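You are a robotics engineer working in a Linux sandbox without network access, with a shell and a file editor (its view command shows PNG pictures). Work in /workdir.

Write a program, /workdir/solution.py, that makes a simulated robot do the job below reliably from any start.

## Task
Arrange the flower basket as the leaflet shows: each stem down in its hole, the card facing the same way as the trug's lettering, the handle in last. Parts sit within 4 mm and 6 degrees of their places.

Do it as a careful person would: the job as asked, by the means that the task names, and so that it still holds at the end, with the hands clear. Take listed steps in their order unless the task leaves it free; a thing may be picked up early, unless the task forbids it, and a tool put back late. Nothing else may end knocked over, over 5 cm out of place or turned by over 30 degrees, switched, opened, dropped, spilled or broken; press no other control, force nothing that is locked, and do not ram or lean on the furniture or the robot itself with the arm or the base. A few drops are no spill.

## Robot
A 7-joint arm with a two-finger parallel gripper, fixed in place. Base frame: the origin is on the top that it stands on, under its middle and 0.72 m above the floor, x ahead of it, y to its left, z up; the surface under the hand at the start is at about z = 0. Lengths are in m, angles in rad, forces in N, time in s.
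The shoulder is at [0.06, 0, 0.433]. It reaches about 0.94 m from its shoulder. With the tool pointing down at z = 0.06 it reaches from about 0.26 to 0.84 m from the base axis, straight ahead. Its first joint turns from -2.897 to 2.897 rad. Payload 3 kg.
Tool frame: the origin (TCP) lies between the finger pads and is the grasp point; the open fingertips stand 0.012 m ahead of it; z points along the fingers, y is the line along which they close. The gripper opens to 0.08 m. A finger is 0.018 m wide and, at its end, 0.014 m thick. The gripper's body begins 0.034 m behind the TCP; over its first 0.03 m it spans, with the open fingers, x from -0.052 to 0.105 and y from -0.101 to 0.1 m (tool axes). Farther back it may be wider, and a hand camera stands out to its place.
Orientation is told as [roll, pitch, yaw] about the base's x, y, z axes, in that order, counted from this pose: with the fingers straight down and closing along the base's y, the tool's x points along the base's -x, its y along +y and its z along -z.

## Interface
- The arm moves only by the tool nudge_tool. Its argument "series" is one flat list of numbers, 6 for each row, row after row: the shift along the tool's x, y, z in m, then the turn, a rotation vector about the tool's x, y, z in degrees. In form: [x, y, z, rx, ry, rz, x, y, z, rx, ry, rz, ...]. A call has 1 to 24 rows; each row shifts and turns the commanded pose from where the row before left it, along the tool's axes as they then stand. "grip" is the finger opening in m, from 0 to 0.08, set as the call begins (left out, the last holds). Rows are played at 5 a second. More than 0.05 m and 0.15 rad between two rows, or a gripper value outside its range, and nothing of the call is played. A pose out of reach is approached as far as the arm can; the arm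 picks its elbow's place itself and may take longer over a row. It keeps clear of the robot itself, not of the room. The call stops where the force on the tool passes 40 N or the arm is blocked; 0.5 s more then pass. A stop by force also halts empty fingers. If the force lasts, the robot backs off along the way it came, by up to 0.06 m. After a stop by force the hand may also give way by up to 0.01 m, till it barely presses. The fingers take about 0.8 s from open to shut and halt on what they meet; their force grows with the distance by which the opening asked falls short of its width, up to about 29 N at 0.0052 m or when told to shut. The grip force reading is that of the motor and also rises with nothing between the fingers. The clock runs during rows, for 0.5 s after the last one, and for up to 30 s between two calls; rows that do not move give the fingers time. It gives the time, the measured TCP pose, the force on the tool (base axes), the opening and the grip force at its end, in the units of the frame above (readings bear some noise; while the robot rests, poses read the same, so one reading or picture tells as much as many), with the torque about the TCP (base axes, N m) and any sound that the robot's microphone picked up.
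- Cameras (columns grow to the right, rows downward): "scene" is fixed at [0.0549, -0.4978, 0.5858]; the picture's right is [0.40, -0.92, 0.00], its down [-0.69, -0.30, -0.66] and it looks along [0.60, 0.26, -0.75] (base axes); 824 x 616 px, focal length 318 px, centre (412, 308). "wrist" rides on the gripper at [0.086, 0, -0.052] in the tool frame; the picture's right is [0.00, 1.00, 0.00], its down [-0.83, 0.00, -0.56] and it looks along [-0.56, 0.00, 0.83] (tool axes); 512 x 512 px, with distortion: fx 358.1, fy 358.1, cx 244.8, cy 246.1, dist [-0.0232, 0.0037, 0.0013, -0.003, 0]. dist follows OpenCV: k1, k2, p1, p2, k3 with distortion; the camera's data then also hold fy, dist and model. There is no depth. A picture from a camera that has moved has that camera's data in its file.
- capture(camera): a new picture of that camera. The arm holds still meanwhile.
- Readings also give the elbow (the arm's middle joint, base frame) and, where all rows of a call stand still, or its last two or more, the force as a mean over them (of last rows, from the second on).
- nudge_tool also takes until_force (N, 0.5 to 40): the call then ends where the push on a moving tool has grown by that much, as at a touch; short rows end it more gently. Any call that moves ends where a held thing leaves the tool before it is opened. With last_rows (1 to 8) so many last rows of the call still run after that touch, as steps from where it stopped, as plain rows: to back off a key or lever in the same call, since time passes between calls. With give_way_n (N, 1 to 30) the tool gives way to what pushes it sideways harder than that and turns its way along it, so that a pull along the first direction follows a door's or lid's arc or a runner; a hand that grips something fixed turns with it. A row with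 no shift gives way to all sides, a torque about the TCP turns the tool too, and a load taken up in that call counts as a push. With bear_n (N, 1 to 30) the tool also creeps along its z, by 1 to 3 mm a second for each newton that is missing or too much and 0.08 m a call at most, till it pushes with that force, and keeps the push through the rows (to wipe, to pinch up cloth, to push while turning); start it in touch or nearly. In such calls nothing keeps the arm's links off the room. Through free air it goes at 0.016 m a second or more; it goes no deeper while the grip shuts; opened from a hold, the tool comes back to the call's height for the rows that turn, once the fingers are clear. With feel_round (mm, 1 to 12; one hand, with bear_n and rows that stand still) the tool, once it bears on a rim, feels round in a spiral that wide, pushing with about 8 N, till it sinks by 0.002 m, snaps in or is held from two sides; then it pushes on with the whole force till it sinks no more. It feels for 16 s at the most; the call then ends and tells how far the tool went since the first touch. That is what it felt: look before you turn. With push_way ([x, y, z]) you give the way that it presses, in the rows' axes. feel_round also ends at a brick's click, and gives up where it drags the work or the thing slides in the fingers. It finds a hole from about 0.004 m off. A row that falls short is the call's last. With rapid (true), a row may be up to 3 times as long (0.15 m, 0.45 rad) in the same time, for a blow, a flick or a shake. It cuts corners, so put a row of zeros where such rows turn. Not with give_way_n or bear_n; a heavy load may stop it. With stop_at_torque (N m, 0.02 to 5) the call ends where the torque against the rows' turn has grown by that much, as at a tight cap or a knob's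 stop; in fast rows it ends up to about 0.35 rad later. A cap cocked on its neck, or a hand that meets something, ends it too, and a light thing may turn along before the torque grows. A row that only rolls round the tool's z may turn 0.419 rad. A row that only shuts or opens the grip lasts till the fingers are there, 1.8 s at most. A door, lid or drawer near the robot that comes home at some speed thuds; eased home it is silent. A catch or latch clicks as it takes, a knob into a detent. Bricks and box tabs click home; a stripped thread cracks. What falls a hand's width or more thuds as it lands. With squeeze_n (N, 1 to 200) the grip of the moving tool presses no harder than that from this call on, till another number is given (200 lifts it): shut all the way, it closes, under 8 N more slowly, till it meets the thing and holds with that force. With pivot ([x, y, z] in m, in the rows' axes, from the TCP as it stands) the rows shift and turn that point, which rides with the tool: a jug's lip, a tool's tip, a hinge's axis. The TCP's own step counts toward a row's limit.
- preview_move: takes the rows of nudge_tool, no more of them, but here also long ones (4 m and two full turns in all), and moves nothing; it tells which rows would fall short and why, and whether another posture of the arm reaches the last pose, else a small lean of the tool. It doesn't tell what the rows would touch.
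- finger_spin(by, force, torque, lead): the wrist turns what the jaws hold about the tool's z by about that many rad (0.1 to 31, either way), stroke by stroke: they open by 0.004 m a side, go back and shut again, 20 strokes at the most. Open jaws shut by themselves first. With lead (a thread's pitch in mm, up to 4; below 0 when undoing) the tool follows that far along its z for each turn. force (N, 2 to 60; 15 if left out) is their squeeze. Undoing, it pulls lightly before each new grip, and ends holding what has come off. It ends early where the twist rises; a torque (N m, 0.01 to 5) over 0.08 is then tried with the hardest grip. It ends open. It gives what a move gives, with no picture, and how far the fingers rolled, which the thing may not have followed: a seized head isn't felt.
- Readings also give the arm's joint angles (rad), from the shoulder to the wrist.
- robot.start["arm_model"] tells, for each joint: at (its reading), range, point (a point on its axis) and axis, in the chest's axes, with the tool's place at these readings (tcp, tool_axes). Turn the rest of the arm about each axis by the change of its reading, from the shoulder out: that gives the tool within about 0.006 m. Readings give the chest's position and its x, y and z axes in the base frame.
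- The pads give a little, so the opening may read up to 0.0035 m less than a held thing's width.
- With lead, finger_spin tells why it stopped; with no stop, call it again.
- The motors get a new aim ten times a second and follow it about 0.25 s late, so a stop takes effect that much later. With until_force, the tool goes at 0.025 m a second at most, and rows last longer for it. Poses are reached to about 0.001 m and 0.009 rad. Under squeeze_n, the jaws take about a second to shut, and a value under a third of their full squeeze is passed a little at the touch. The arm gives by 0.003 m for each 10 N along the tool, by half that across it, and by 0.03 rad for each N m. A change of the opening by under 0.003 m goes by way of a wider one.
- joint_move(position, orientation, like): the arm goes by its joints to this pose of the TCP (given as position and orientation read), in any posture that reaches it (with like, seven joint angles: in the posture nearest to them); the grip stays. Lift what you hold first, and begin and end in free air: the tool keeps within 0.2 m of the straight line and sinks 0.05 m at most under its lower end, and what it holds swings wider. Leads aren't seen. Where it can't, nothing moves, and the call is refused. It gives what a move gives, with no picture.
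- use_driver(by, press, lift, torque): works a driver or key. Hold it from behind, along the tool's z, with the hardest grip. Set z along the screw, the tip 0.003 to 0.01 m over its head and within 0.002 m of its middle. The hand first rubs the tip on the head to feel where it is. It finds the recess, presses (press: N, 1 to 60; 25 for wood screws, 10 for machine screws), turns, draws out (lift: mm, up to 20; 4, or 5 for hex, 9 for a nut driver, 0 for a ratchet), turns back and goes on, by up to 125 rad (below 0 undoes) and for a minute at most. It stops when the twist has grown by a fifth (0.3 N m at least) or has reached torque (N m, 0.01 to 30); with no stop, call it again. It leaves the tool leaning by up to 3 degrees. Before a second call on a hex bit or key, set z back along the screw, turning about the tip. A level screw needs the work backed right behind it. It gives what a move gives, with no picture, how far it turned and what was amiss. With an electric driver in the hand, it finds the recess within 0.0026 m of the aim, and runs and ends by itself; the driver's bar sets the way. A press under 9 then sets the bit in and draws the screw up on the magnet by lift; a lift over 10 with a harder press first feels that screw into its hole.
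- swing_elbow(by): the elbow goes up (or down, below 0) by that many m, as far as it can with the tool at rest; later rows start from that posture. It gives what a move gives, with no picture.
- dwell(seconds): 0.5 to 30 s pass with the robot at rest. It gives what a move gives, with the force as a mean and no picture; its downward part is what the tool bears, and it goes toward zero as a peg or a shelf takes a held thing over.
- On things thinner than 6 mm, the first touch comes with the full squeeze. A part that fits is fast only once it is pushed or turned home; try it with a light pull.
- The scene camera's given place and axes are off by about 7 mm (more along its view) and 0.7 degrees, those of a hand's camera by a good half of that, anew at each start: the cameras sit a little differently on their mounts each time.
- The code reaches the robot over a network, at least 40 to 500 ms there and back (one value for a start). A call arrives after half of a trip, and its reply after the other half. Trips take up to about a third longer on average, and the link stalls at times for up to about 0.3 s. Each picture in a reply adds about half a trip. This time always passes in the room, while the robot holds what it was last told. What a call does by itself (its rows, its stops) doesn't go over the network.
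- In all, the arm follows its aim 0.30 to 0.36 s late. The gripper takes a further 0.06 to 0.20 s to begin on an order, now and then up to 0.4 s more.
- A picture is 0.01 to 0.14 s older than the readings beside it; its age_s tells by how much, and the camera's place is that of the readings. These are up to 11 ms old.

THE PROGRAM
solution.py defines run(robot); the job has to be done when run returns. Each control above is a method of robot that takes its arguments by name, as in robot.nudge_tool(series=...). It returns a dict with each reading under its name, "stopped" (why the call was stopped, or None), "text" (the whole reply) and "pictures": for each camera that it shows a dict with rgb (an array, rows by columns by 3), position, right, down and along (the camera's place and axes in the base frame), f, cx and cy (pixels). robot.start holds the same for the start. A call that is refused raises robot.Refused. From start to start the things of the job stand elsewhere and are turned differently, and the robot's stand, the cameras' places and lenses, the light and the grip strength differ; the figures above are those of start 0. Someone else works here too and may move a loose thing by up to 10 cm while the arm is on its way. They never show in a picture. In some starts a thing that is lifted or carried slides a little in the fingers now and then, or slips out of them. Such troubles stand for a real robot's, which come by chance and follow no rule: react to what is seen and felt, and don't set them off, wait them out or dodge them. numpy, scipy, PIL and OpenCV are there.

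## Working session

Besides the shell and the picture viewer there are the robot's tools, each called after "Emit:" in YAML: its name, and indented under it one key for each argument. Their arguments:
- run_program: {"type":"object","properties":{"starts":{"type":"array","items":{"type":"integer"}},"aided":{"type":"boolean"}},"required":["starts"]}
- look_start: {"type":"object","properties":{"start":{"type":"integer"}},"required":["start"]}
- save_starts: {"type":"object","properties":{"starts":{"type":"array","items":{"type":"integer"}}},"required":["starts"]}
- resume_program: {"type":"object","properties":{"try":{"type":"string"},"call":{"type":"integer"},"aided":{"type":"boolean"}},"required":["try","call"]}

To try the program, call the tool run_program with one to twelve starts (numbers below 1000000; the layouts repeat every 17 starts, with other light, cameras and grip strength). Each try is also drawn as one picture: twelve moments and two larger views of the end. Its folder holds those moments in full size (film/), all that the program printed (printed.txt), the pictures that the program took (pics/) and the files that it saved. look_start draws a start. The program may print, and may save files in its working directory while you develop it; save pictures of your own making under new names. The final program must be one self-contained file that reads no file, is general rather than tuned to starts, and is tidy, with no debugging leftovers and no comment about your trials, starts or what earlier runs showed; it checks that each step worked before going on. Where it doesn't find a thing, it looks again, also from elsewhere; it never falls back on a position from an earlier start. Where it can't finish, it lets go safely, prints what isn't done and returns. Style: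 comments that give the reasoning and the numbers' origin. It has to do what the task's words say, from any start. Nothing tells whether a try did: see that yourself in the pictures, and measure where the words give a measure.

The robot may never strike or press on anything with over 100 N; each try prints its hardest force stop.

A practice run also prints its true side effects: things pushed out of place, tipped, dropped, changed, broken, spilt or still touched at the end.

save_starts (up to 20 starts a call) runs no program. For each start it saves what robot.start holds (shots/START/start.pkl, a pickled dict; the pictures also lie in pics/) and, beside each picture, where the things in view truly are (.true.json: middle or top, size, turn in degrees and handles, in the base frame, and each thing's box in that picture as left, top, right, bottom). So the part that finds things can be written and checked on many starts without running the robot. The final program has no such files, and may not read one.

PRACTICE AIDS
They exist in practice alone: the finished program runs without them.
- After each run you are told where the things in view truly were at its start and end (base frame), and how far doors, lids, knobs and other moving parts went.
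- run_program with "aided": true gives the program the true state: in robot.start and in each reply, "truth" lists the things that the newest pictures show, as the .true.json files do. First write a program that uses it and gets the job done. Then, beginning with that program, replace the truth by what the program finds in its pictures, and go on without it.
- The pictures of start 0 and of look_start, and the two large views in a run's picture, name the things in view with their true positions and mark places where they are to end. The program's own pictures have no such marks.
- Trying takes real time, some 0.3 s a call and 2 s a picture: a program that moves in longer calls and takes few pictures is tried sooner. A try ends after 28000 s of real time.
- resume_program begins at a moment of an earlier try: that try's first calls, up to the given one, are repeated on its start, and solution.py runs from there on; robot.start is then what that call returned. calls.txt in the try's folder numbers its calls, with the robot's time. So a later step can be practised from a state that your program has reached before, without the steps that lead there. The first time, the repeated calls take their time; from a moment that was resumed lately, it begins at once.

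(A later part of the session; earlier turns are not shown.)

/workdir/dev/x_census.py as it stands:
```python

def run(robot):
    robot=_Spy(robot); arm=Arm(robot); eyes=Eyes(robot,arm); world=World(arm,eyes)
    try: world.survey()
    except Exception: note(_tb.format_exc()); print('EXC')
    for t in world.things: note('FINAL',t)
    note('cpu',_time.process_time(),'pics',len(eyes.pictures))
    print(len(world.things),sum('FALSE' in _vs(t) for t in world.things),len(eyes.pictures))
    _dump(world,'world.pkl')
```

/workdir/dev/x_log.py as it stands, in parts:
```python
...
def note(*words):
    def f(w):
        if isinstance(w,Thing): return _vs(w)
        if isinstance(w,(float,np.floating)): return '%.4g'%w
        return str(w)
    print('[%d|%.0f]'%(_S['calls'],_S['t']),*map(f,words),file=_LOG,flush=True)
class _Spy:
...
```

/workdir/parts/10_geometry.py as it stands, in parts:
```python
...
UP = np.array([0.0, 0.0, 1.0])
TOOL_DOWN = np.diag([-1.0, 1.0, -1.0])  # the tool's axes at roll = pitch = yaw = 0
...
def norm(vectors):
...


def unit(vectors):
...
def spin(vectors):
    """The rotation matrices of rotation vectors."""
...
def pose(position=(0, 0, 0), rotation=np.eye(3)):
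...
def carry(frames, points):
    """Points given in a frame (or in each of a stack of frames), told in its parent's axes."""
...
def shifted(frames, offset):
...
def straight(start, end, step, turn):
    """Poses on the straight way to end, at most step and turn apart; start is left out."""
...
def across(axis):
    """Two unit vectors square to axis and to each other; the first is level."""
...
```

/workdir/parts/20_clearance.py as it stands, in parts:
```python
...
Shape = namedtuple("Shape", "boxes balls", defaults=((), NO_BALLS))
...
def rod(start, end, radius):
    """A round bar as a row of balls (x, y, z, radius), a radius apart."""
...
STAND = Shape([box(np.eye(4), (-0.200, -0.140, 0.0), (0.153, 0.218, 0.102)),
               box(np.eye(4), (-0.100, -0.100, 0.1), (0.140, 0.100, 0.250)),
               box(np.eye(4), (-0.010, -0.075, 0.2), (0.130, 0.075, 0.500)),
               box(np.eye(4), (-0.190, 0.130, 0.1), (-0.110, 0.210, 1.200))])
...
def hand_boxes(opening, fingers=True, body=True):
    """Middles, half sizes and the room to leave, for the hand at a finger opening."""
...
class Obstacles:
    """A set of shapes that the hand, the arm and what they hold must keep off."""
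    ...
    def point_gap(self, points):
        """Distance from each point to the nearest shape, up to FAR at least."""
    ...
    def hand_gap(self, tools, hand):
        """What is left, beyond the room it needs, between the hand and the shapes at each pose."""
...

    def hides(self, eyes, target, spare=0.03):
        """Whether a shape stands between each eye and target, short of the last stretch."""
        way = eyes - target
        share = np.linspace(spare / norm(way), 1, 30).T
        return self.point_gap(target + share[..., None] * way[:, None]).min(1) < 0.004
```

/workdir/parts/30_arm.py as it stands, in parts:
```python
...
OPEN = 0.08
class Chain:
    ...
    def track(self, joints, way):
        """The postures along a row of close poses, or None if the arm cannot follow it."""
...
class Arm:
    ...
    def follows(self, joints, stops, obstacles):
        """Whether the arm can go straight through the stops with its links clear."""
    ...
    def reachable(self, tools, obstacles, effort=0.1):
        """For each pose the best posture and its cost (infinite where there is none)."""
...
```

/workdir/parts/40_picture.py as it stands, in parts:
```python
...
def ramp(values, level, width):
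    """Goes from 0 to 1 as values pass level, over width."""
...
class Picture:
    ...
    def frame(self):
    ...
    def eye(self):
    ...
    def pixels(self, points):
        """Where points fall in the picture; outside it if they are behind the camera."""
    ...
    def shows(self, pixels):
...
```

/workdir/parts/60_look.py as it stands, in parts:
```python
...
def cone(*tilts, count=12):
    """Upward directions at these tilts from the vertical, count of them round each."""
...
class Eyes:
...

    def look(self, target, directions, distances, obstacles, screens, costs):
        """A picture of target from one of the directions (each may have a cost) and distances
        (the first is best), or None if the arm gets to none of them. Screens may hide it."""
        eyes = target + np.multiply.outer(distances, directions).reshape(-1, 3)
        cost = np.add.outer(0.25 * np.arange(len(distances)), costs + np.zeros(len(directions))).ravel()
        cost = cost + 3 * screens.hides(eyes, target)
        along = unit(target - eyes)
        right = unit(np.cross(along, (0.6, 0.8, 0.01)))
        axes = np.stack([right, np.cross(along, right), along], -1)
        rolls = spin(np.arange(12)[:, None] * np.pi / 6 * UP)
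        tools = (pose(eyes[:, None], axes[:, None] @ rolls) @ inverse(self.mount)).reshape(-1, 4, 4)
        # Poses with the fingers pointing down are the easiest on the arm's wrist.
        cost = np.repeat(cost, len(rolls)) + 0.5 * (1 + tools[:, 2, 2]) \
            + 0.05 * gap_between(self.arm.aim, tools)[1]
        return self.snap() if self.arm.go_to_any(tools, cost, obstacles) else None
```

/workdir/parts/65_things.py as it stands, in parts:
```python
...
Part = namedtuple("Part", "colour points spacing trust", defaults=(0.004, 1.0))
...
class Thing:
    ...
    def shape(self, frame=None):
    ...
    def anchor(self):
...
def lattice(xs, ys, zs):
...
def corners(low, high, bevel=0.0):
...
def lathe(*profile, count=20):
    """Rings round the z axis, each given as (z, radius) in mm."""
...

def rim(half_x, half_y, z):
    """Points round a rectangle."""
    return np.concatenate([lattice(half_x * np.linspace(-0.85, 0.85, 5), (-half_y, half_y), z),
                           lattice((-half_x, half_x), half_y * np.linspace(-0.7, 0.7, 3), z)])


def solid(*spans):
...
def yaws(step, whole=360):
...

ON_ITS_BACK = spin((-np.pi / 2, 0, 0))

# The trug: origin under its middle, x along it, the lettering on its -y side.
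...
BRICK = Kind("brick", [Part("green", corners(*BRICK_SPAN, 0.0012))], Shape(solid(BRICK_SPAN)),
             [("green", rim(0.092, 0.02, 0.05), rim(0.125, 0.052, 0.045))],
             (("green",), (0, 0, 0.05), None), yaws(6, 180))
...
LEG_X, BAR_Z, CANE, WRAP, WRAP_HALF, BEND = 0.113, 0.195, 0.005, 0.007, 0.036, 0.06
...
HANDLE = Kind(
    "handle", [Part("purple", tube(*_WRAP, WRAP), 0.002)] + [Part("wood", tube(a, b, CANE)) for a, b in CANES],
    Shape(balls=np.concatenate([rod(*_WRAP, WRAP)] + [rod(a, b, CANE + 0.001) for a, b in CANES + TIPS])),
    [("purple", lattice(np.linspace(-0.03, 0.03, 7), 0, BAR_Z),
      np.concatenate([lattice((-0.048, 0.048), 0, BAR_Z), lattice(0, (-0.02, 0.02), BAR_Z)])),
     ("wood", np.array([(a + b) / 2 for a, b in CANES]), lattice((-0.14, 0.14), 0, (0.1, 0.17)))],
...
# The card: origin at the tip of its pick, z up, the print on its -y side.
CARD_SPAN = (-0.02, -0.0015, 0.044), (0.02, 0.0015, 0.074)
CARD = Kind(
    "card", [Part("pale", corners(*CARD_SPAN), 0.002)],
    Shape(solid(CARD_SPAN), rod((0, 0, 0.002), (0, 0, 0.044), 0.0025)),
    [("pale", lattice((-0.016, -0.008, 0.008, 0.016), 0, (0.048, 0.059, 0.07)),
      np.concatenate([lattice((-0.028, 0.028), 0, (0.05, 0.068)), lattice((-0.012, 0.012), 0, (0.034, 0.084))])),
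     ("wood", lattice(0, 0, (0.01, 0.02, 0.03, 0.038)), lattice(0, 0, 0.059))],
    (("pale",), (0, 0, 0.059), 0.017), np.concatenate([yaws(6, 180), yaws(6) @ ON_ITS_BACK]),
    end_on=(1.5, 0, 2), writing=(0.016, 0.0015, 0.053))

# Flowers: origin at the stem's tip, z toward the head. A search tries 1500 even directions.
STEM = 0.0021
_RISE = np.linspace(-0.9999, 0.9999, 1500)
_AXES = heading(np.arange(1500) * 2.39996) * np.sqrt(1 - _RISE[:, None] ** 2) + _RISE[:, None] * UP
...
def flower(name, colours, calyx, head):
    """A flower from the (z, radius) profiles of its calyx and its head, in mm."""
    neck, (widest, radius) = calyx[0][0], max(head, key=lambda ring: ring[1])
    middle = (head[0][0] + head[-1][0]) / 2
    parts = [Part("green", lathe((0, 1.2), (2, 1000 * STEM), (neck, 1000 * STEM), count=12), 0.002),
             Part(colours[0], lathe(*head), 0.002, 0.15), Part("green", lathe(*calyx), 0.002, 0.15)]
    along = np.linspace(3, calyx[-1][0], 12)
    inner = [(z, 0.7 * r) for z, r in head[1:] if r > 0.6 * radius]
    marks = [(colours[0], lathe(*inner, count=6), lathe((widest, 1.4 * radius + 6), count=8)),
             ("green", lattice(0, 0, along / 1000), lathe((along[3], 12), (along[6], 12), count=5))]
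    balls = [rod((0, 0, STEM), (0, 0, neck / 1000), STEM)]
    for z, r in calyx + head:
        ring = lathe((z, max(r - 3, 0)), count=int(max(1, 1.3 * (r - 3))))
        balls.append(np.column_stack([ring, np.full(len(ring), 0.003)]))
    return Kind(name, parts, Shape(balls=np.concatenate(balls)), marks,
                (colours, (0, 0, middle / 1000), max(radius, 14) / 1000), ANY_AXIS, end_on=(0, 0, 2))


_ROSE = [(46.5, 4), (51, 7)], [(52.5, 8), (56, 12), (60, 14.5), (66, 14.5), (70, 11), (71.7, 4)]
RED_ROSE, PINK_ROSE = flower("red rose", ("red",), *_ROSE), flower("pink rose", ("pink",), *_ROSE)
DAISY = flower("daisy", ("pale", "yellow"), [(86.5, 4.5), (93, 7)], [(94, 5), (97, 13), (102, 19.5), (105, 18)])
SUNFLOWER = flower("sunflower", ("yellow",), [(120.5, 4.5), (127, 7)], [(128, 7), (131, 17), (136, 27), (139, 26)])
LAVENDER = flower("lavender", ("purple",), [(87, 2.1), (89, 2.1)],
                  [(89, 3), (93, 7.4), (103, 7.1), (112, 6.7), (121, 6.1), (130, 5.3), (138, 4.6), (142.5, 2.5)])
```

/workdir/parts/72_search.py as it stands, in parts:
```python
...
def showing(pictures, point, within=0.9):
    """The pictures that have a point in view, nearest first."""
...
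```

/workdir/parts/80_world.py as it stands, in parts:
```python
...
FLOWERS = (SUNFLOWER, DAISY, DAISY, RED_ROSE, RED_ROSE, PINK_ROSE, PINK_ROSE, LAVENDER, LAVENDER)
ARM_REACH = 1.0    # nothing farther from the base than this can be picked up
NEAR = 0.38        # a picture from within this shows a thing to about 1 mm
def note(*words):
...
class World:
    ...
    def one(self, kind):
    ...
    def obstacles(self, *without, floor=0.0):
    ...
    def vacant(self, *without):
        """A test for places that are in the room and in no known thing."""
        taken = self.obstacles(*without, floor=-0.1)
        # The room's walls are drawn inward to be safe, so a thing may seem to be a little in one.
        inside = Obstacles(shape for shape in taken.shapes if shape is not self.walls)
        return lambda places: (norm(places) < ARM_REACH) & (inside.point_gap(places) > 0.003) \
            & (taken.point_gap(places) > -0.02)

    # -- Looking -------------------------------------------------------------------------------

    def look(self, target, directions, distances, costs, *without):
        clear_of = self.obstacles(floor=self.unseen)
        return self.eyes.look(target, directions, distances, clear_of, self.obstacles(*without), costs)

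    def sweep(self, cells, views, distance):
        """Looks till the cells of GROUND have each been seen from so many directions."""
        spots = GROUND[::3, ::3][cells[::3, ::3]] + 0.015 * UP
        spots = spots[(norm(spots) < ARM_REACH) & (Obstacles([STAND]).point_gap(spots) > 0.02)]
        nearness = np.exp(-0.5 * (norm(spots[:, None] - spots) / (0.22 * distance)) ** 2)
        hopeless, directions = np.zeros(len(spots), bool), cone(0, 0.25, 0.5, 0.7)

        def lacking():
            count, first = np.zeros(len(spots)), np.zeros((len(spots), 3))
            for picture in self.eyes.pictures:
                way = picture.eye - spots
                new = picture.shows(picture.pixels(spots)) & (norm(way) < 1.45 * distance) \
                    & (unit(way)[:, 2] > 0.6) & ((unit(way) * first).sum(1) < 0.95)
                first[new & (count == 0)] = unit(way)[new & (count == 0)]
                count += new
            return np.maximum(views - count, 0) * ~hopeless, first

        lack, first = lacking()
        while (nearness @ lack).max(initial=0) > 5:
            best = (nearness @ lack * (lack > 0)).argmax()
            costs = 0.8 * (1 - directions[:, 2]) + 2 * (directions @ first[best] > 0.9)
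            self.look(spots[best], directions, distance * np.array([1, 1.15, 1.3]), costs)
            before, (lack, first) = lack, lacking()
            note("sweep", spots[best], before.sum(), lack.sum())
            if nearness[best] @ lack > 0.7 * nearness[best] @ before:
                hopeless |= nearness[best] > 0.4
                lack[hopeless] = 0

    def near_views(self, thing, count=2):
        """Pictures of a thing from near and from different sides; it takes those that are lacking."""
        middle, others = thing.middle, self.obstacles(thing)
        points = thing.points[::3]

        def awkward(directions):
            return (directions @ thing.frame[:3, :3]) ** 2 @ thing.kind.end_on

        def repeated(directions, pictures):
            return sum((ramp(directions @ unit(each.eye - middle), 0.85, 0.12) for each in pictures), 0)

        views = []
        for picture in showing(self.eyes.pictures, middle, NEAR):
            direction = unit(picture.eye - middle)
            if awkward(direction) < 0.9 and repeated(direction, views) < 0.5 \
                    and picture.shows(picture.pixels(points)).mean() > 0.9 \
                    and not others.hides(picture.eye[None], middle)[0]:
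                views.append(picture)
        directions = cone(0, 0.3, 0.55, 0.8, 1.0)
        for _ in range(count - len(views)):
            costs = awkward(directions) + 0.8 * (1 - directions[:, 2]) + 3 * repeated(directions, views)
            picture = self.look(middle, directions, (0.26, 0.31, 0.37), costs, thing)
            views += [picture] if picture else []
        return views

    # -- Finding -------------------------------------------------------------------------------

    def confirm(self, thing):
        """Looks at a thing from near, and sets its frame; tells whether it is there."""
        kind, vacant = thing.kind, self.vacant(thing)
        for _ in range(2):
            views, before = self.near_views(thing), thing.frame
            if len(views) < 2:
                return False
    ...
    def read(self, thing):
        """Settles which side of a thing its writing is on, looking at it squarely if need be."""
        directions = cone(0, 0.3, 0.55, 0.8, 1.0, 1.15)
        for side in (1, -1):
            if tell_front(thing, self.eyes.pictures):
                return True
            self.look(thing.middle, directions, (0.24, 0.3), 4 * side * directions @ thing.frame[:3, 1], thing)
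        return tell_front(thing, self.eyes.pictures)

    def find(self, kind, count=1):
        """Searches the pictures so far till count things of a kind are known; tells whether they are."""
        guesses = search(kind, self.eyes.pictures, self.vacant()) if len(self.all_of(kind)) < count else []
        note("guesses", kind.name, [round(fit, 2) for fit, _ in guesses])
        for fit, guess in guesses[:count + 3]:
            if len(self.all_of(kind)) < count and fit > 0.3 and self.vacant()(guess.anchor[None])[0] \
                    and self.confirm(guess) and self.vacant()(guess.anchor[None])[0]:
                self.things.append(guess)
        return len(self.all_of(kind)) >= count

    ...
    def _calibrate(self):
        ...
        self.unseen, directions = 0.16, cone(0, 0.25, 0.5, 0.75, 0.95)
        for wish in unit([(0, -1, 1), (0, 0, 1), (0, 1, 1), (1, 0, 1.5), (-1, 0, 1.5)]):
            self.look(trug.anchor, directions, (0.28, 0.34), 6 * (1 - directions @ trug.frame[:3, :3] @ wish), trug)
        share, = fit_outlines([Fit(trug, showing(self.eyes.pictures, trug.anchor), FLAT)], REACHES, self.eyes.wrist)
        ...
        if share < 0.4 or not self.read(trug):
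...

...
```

View /workdir/tmp/a.png

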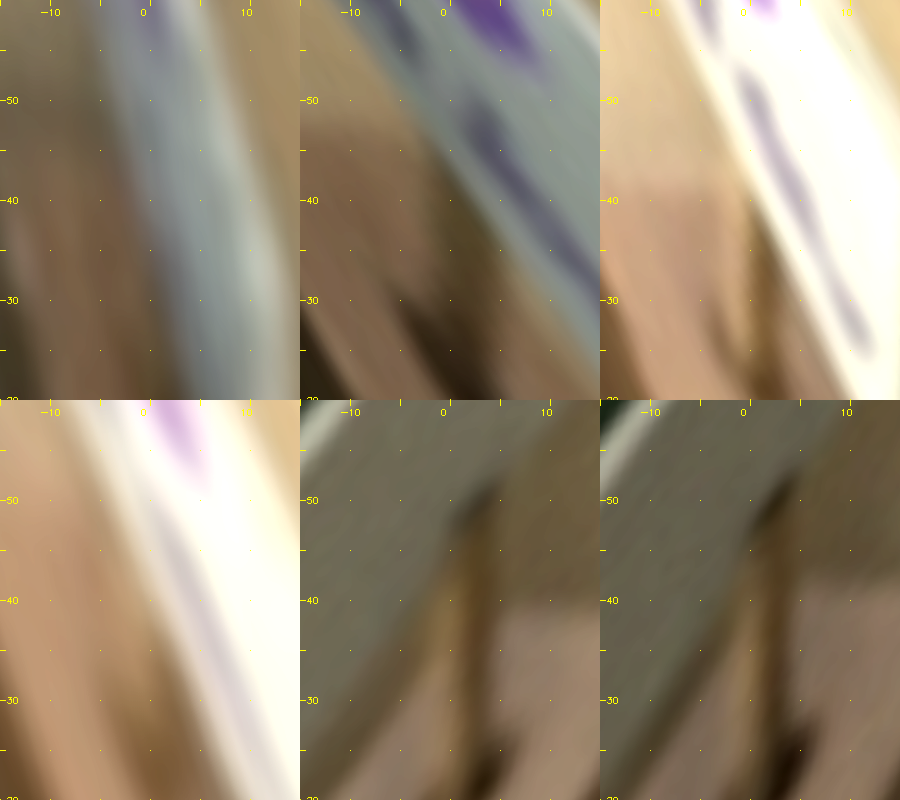

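```bash
cd /workdir; cat > dev/ed.py <<'E'
def sub(f,a,b,n=1):
    f=f if '/' in f else '/workdir/parts/'+f
    s=open(f).read(); assert a in s,(f,a); open(f,'w').write(s.replace(a,b) if n==0 else s.replace(a,b,n))
def between(f,a,b,new):
    f=f if '/' in f else '/workdir/parts/'+f
    s=open(f).read(); i=s.index(a); j=len(s) if b is None else s.index(b,i); open(f,'w').write(s[:i]+new+s[j:])
E
python3 - <<'E'
exec(open('/workdir/dev/ed.py').read())
between('20_clearance.py','    def hides(',None,'''    def hidden(self, eyes, points):
        """The share of some points that the shapes hide from each eye."""
        ways, runs = unit(eyes[:, None] - points), np.geomspace(0.006, 0.22, 17)[:, None]
        return (self.point_gap(points[:, None] + runs * ways[:, :, None]).min(-1) < 0).mean(1)
''')
between('60_look.py','    def look(','        along = unit','''    def look(self, target, directions, costs, distances, obstacles):
        """A picture of target from one of the directions, each with its cost, and from one of the
        distances, the first being best; None if the arm gets to none of them."""
        eyes = target + np.multiply.outer(distances, directions).reshape(-1, 3)
        cost = np.add.outer(0.25 * np.arange(len(distances)), costs).ravel()
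''')
f='65_things.py'
sub(f,'CARD_SPAN = (-0.02, -0.0015, 0.044), (0.02, 0.0015, 0.074)','STEM = 0.0021\nCARD_SPAN = (-0.02, -0.0026, 0.0455), (0.02, 0, 0.074)')
sub(f,'''[Part("pale", corners(*CARD_SPAN), 0.002)],
    Shape(solid(CARD_SPAN), rod((0, 0, 0.002), (0, 0, 0.044), 0.0025)),''','''[Part("pale", corners(*CARD_SPAN), 0.002), Part("wood", stem(45.5), 0.002)],
    Shape(solid(CARD_SPAN), rod((0, 0, STEM), (0, 0, 0.045), STEM)),''')
sub(f,'STEM = 0.0021\n_RISE','_RISE')
sub(f,'STEM = 0.0021\nCARD_SPAN','CARD_SPAN')
sub(f,'''def rim(''','''def stem(length):
    """A flower's stem or the card's pick: 3.9 mm thick, with a round tip."""
    return lathe((0.4, 1), (2, 1.95), (length, 1.95), count=12)


def rim(''')
sub(f,"ON_ITS_BACK = spin((-np.pi / 2, 0, 0))","ON_ITS_BACK = spin((-np.pi / 2, 0, 0))\nSTEM = 0.002")
sub(f,'Part("green", lathe((0, 1.2), (2, 1000 * STEM), (neck, 1000 * STEM), count=12), 0.002)','Part("green", stem(neck), 0.002)')
sub(f,'lattice((-0.016, -0.008, 0.008, 0.016), 0, (0.048, 0.059, 0.07))','lattice((-0.016, -0.009, 0.009, 0.016), -0.0013, (0.048, 0.06, 0.07))')
sub(f,'(66, 14.5), (70, 11), (71.7, 4)]','(66, 14), (69.5, 10.3), (71, 4)]')
sub(f,'(136, 27), (139, 26)]','(136, 26.3), (138.5, 25)]')
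sub(f,'writing=(0.016, 0.0015, 0.053)','writing=(0.016, 0.0026, 0.053)')
f='80_world.py'
between(f,'    def look(self','    def sweep','''    def screens(self, *without):
        """What may stand between the camera and a thing."""
        return Obstacles([STAND] + [thing.shape() for thing in self.things if thing not in without])

    def look(self, target, directions, costs, distances):
        return self.eyes.look(target, directions, costs, distances, self.obstacles(floor=self.unseen))

''')
between(f,'        taken = self.obstacles(*without, floor=-0.1)','    # -- Looking','''        things, walls = self.screens(*without), Obstacles([self.walls])
        # The room's walls are drawn inward to be safe, so a thing may seem to be a little in one.
        return lambda places: (norm(places) < ARM_REACH) & (things.point_gap(places) > 0.003) \\
            & (walls.point_gap(places) > -0.02)

''')
sub(f,'''            self.look(spots[best], directions, distance * np.array([1, 1.15, 1.3]), costs)''','''            costs += 3 * self.screens().hidden(spots[best] + directions, spots[best][None])
            self.look(spots[best], directions, costs, distance * np.array([1, 1.15, 1.3]))''')
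between(f,'    def near_views','    # -- Finding','''    def near_views(self, thing, count=2):
        """Pictures of a thing from near and from different sides; it takes those that are lacking."""
        middle, screens, points = thing.middle, self.screens(thing), thing.points
        probes = carry(thing.frame, np.concatenate([inner for _, inner, _ in thing.kind.marks])[::2])

        def awkward(directions):
            return (directions @ thing.frame[:3, :3]) ** 2 @ thing.kind.end_on + 0.8 * (1 - directions[:, 2]) \\
                + 4 * screens.hidden(middle + 0.3 * directions, probes)

        def repeated(directions, pictures):
            return sum((ramp(directions @ unit(each.eye - middle), 0.85, 0.12) for each in pictures), 0)

        directions, views = cone(0, 0.3, 0.55, 0.8, 1.0), []
        costs = awkward(directions)
        for picture in showing(self.eyes.pictures, middle, NEAR):
            direction = unit(picture.eye - middle)
            if awkward(direction[None]) < costs.min() + 0.5 and repeated(direction, views) < 0.5 \\
                    and picture.shows(picture.pixels(points)).mean() > 0.9:
                views.append(picture)
        for _ in range(count - len(views)):
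            picture = self.look(middle, directions, costs + 3 * repeated(directions, views), (0.26, 0.31, 0.37))
            views += [picture] if picture else []
        return views

''')
sub(f,'''self.look(thing.middle, directions, (0.24, 0.3), 4 * side * directions @ thing.frame[:3, 1], thing)''','''hidden = self.screens(thing).hidden(thing.anchor + directions, thing.anchor[None])
            self.look(thing.anchor, directions, 4 * (side * directions @ thing.frame[:3, 1] + hidden), (0.24, 0.3))''')
sub(f,'''self.look(trug.anchor, directions, (0.28, 0.34), 6 * (1 - directions @ trug.frame[:3, :3] @ wish), trug)''','''costs = 6 * (1 - directions @ trug.frame[:3, :3] @ wish) + 3 * hidden
            self.look(trug.anchor, directions, costs, (0.28, 0.34))''')
sub(f,'''        for wish in unit(''','''        hidden = self.screens(trug).hidden(trug.anchor + directions, trug.points)
        for wish in unit(''')
sub(f,'''        note("guesses", kind.name, [round(fit, 2) for fit, _ in guesses])
''','''        note("guesses", kind.name, *[fit for fit, _ in guesses])
''')
sub('/workdir/dev/x_log.py',"print('[%d|%.0f]'%(_S['calls'],_S['t'])","print('[%d|%.0f|%.0f]'%(_S['calls'],_S['t'],_time.process_time())")
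sub('/workdir/dev/x_log.py',"return '%.4g'%w","return '%.3g'%w")
E
cat > parts/85_plan.py <<'E'


# ---------------------------------------------------------------------------------------------
# Choosing how to hold a thing, so that it can be both picked up and set in its place.
# ---------------------------------------------------------------------------------------------

# The tool's pose in the thing's frame, the width between the shut fingers, the opening to come
# with, and a cost for how much less sure this hold is than the best.
Hold = namedtuple("Hold", "tool width opening cost")
Move = namedtuple("Move", "cost joints tool")
BACK_OFF, LIFT, RELEASE = 0.06, 0.05, 0.009


def backed(tools, by=BACK_OFF):
    return tools @ pose((0, 0, -by))


def tool_at(point, lean, roll=0, turn=0, depth=0.0):
    """The tool over a point that lies depth ahead of the TCP. It closes along y, turned about z,
    rolled about x and then leaning about its own y (degrees); a positive lean lowers the camera."""
    turn, roll, lean = np.radians((turn, roll, lean))
    return backed(pose(point, spin(turn * UP) @ spin((roll, 0, 0)) @ spin((0, -lean, 0)) @ TOOL_DOWN), depth)


def flower_holds(heads, width, stems):
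    """Holds on the head and on the stem, at these heights. A flower that lies needs a lean of 30
    degrees or more, for the hand to clear the table. With a positive lean the camera sees the
    stem's tip, with a negative one the head hides it."""
    holds = [Hold(tool_at((0, 0, z), lean, depth=depth), width, width + spare,
                  0.8 * (lean < 10) + 0.004 * abs(lean) + 60 * depth + 40 * (0.018 - spare))
             for z in heads for lean in (0, 20, 35, 45, 55, 65, 75, 90, -20, -35, -45, -55, -65)
             for depth in (0, 0.004) for spare in (0.018, 0.009)]
    return holds + [Hold(tool_at((0, 0, z), lean, depth=depth), 2 * STEM, opening,
                         0.6 + 0.8 * (lean < 0) + 0.004 * abs(lean) + 30 * depth + 40 * (0.02 - opening))
                    for z in stems for lean in (60, 70, 80, 90, 105, -60, -75, -90)
                    for depth in (0.002, 0.007) for opening in (0.02, 0.012)]


def self_clear(kind, holds):
    """The holds in which only the pads touch the thing."""
    itself = Obstacles([kind.shape])
    return sorted((hold for hold in holds
                   if itself.hand_gap(backed(hold.tool, 0)[None], hand_boxes(hold.opening)) > 0
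                   and itself.hand_gap(hold.tool[None], hand_boxes(hold.width + 0.008)) > -0.002),
                  key=lambda hold: hold.cost)


_ROSE_HOLDS = flower_holds((0.062,), 0.029, (0.036,))
HOLDS = {kind: self_clear(kind, holds) for kind, holds in {
    RED_ROSE: _ROSE_HOLDS, PINK_ROSE: _ROSE_HOLDS,
    DAISY: flower_holds((0.101,), 0.039, (0.055, 0.065, 0.075)),
    SUNFLOWER: flower_holds((0.135,), 0.053, (0.08, 0.095)),
    LAVENDER: flower_holds((0.105, 0.125), 0.009, (0.07,)),
    BRICK: [Hold(tool_at((x, 0, 0.054), lean), 0.054, opening, 12 * abs(x) + 0.01 * abs(lean) + 30 * (OPEN - opening))
            for x in (0, -0.025, 0.025, -0.045, 0.045) for lean in (0, -12, 12, -24, 24)
            for opening in (OPEN, 0.066)],
    # The card is held by its edges, which leaves the hand's wide body along the card.
    CARD: [Hold(tool_at((0, -0.0013, 0.065), lean, turn=turn, depth=depth), 0.04, 0.058,
                0.8 * (lean < 10) + 0.004 * abs(lean) + 60 * depth)
           for turn in (90, -90) for lean in (0, 15, 25, 35, 45, 55, -15, -25, -35, -45) for depth in (0, 0.008)],
    # Rolled about the bar, the camera sees past the bar to the far leg.
    HANDLE: [Hold(tool_at((0, 0, BAR_Z), lean, roll, depth=depth), 2 * WRAP, 0.04,
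                  0.5 * (roll == 0) + 0.008 * abs(roll) + 0.01 * abs(lean) + 60 * depth)
             for roll in (0, -20, 20, -35, 35, -50, 50, -65, 65) for lean in (0, -15, 15) for depth in (0, 0.004)],
}.items()}


def twins(kind, frame):
    """The frames that stand for the same pose of a thing. A flower's begin with y level."""
    if kind in FLOWERS:
        level, third = across(frame[:3, 2])
        return pose(frame[:3, 3], np.column_stack([-third, level, frame[:3, 2]]) @ yaws(15))
    return frame @ pose(rotation=yaws(360 if kind is CARD else 180))


def tightness(gaps):
    """A cost for the narrowest gap along a way: none from 6 mm on, infinite below 0."""
    return np.where(gaps > 0, 100 * np.maximum(0.006 - gaps, 0), np.inf)


def picking(thing, hold, obstacles):
    """The tool's poses for a hold on a thing where it is, each with a cost."""
    tools = twins(thing.kind, thing.frame) @ hold.tool
    costs = 2 * np.abs(tools[:, 2, 1]) * (abs(thing.frame[2, 2]) < 0.7)  # both fingers equally low
    hand, gaps = hand_boxes(hold.opening), np.full(len(tools), Obstacles.FAR)
    for way in [tools, *(backed(tools, by) for by in (0.012, 0.03, BACK_OFF)),
                *(shifted(tools, up * UP) for up in (0.025, LIFT))]:
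        gaps[gaps > 0] = np.minimum(gaps[gaps > 0], obstacles.hand_gap(way[gaps > 0], hand))
    return tools, costs + tightness(gaps)


def placing(kind, goals, grasp, width, obstacles):
    """The tool's poses that bring a thing held at grasp to one of the goals, each with a cost."""
    tools = goals @ grasp
    hand, gaps = hand_boxes(min(width + RELEASE, OPEN)), np.full(len(tools), Obstacles.FAR)
    for way in [tools, *(backed(tools, by) for by in (0.015, 0.04)),
                *(shifted(tools, up * UP) for up in (0.02, 0.05, HOVER))]:
        gaps[gaps > 0] = np.minimum(gaps[gaps > 0], obstacles.hand_gap(way[gaps > 0], hand))
    return tools, tightness(gaps)


HOVER = 0.1


def pick_stops(tool):
    return [backed(tool), tool, shifted(tool, LIFT * UP)]


def place_stops(tool):
    return [shifted(tool, HOVER * UP), tool, backed(tool, 0.04)]


def best_move(arm, tools, costs, stops, obstacles):
    """The cheapest of some poses whose stops the arm can go through, with its posture at the
    first stop; None if there is none."""
    order = np.argsort(costs)[:min(np.isfinite(costs).sum(), 24)]
    if not len(order):
        return None
    joints, strain = arm.reachable(tools[order], obstacles, effort=0.02)
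    total = costs[order] + strain
    for best in np.argsort(total)[:min(4, np.isfinite(total).sum())]:
        tool = tools[order[best]]
        first = arm.chain.track(joints[best], straight(tool, stops(tool)[0], 0.02, 0.1))
        if first is not None and arm.follows(first[-1], stops(tool), obstacles):
            return Move(total[best], first[-1], tool)
    return None


def best_hold(arm, thing, goals, obstacles, surroundings):
    """The hold that serves best for both ends, as (cost, hold, the move that picks it up); None
    if there is none. Obstacles are what counts for the pick, surroundings for the place."""
    rough = []
    for hold in HOLDS[thing.kind]:
        pick = picking(thing, hold, obstacles)
        if np.isfinite(pick[1].min()):
            place = placing(thing.kind, goals, hold.tool, hold.width, surroundings)
            rough.append((hold.cost + pick[1].min() + place[1].min(), hold, pick, place))
    best = None
    for least, hold, pick, place in sorted(rough, key=lambda each: each[0]):
        if not np.isfinite(least) or best and least > best[0] - 0.3:
            break
        first = best_move(arm, *pick, pick_stops, obstacles)
        second = first and best_move(arm, *place, place_stops, surroundings)
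        if second and (not best or hold.cost + first.cost + second.cost < best[0]):
            best = hold.cost + first.cost + second.cost, hold, first, second
    return best
E
dev/mk.sh dev/x_log.py dev/x_census.py; python3 -c "
exec(open('dev/lib.py').read())
print({k.name:len(v) for k,v in HOLDS.items()})"
```

```text
1704 solution.py
{'red rose': 80, 'pink rose': 80, 'daisy': 142, 'sunflower': 102, 'lavender': 120, 'brick': 44, 'card': 40, 'handle': 54}
```

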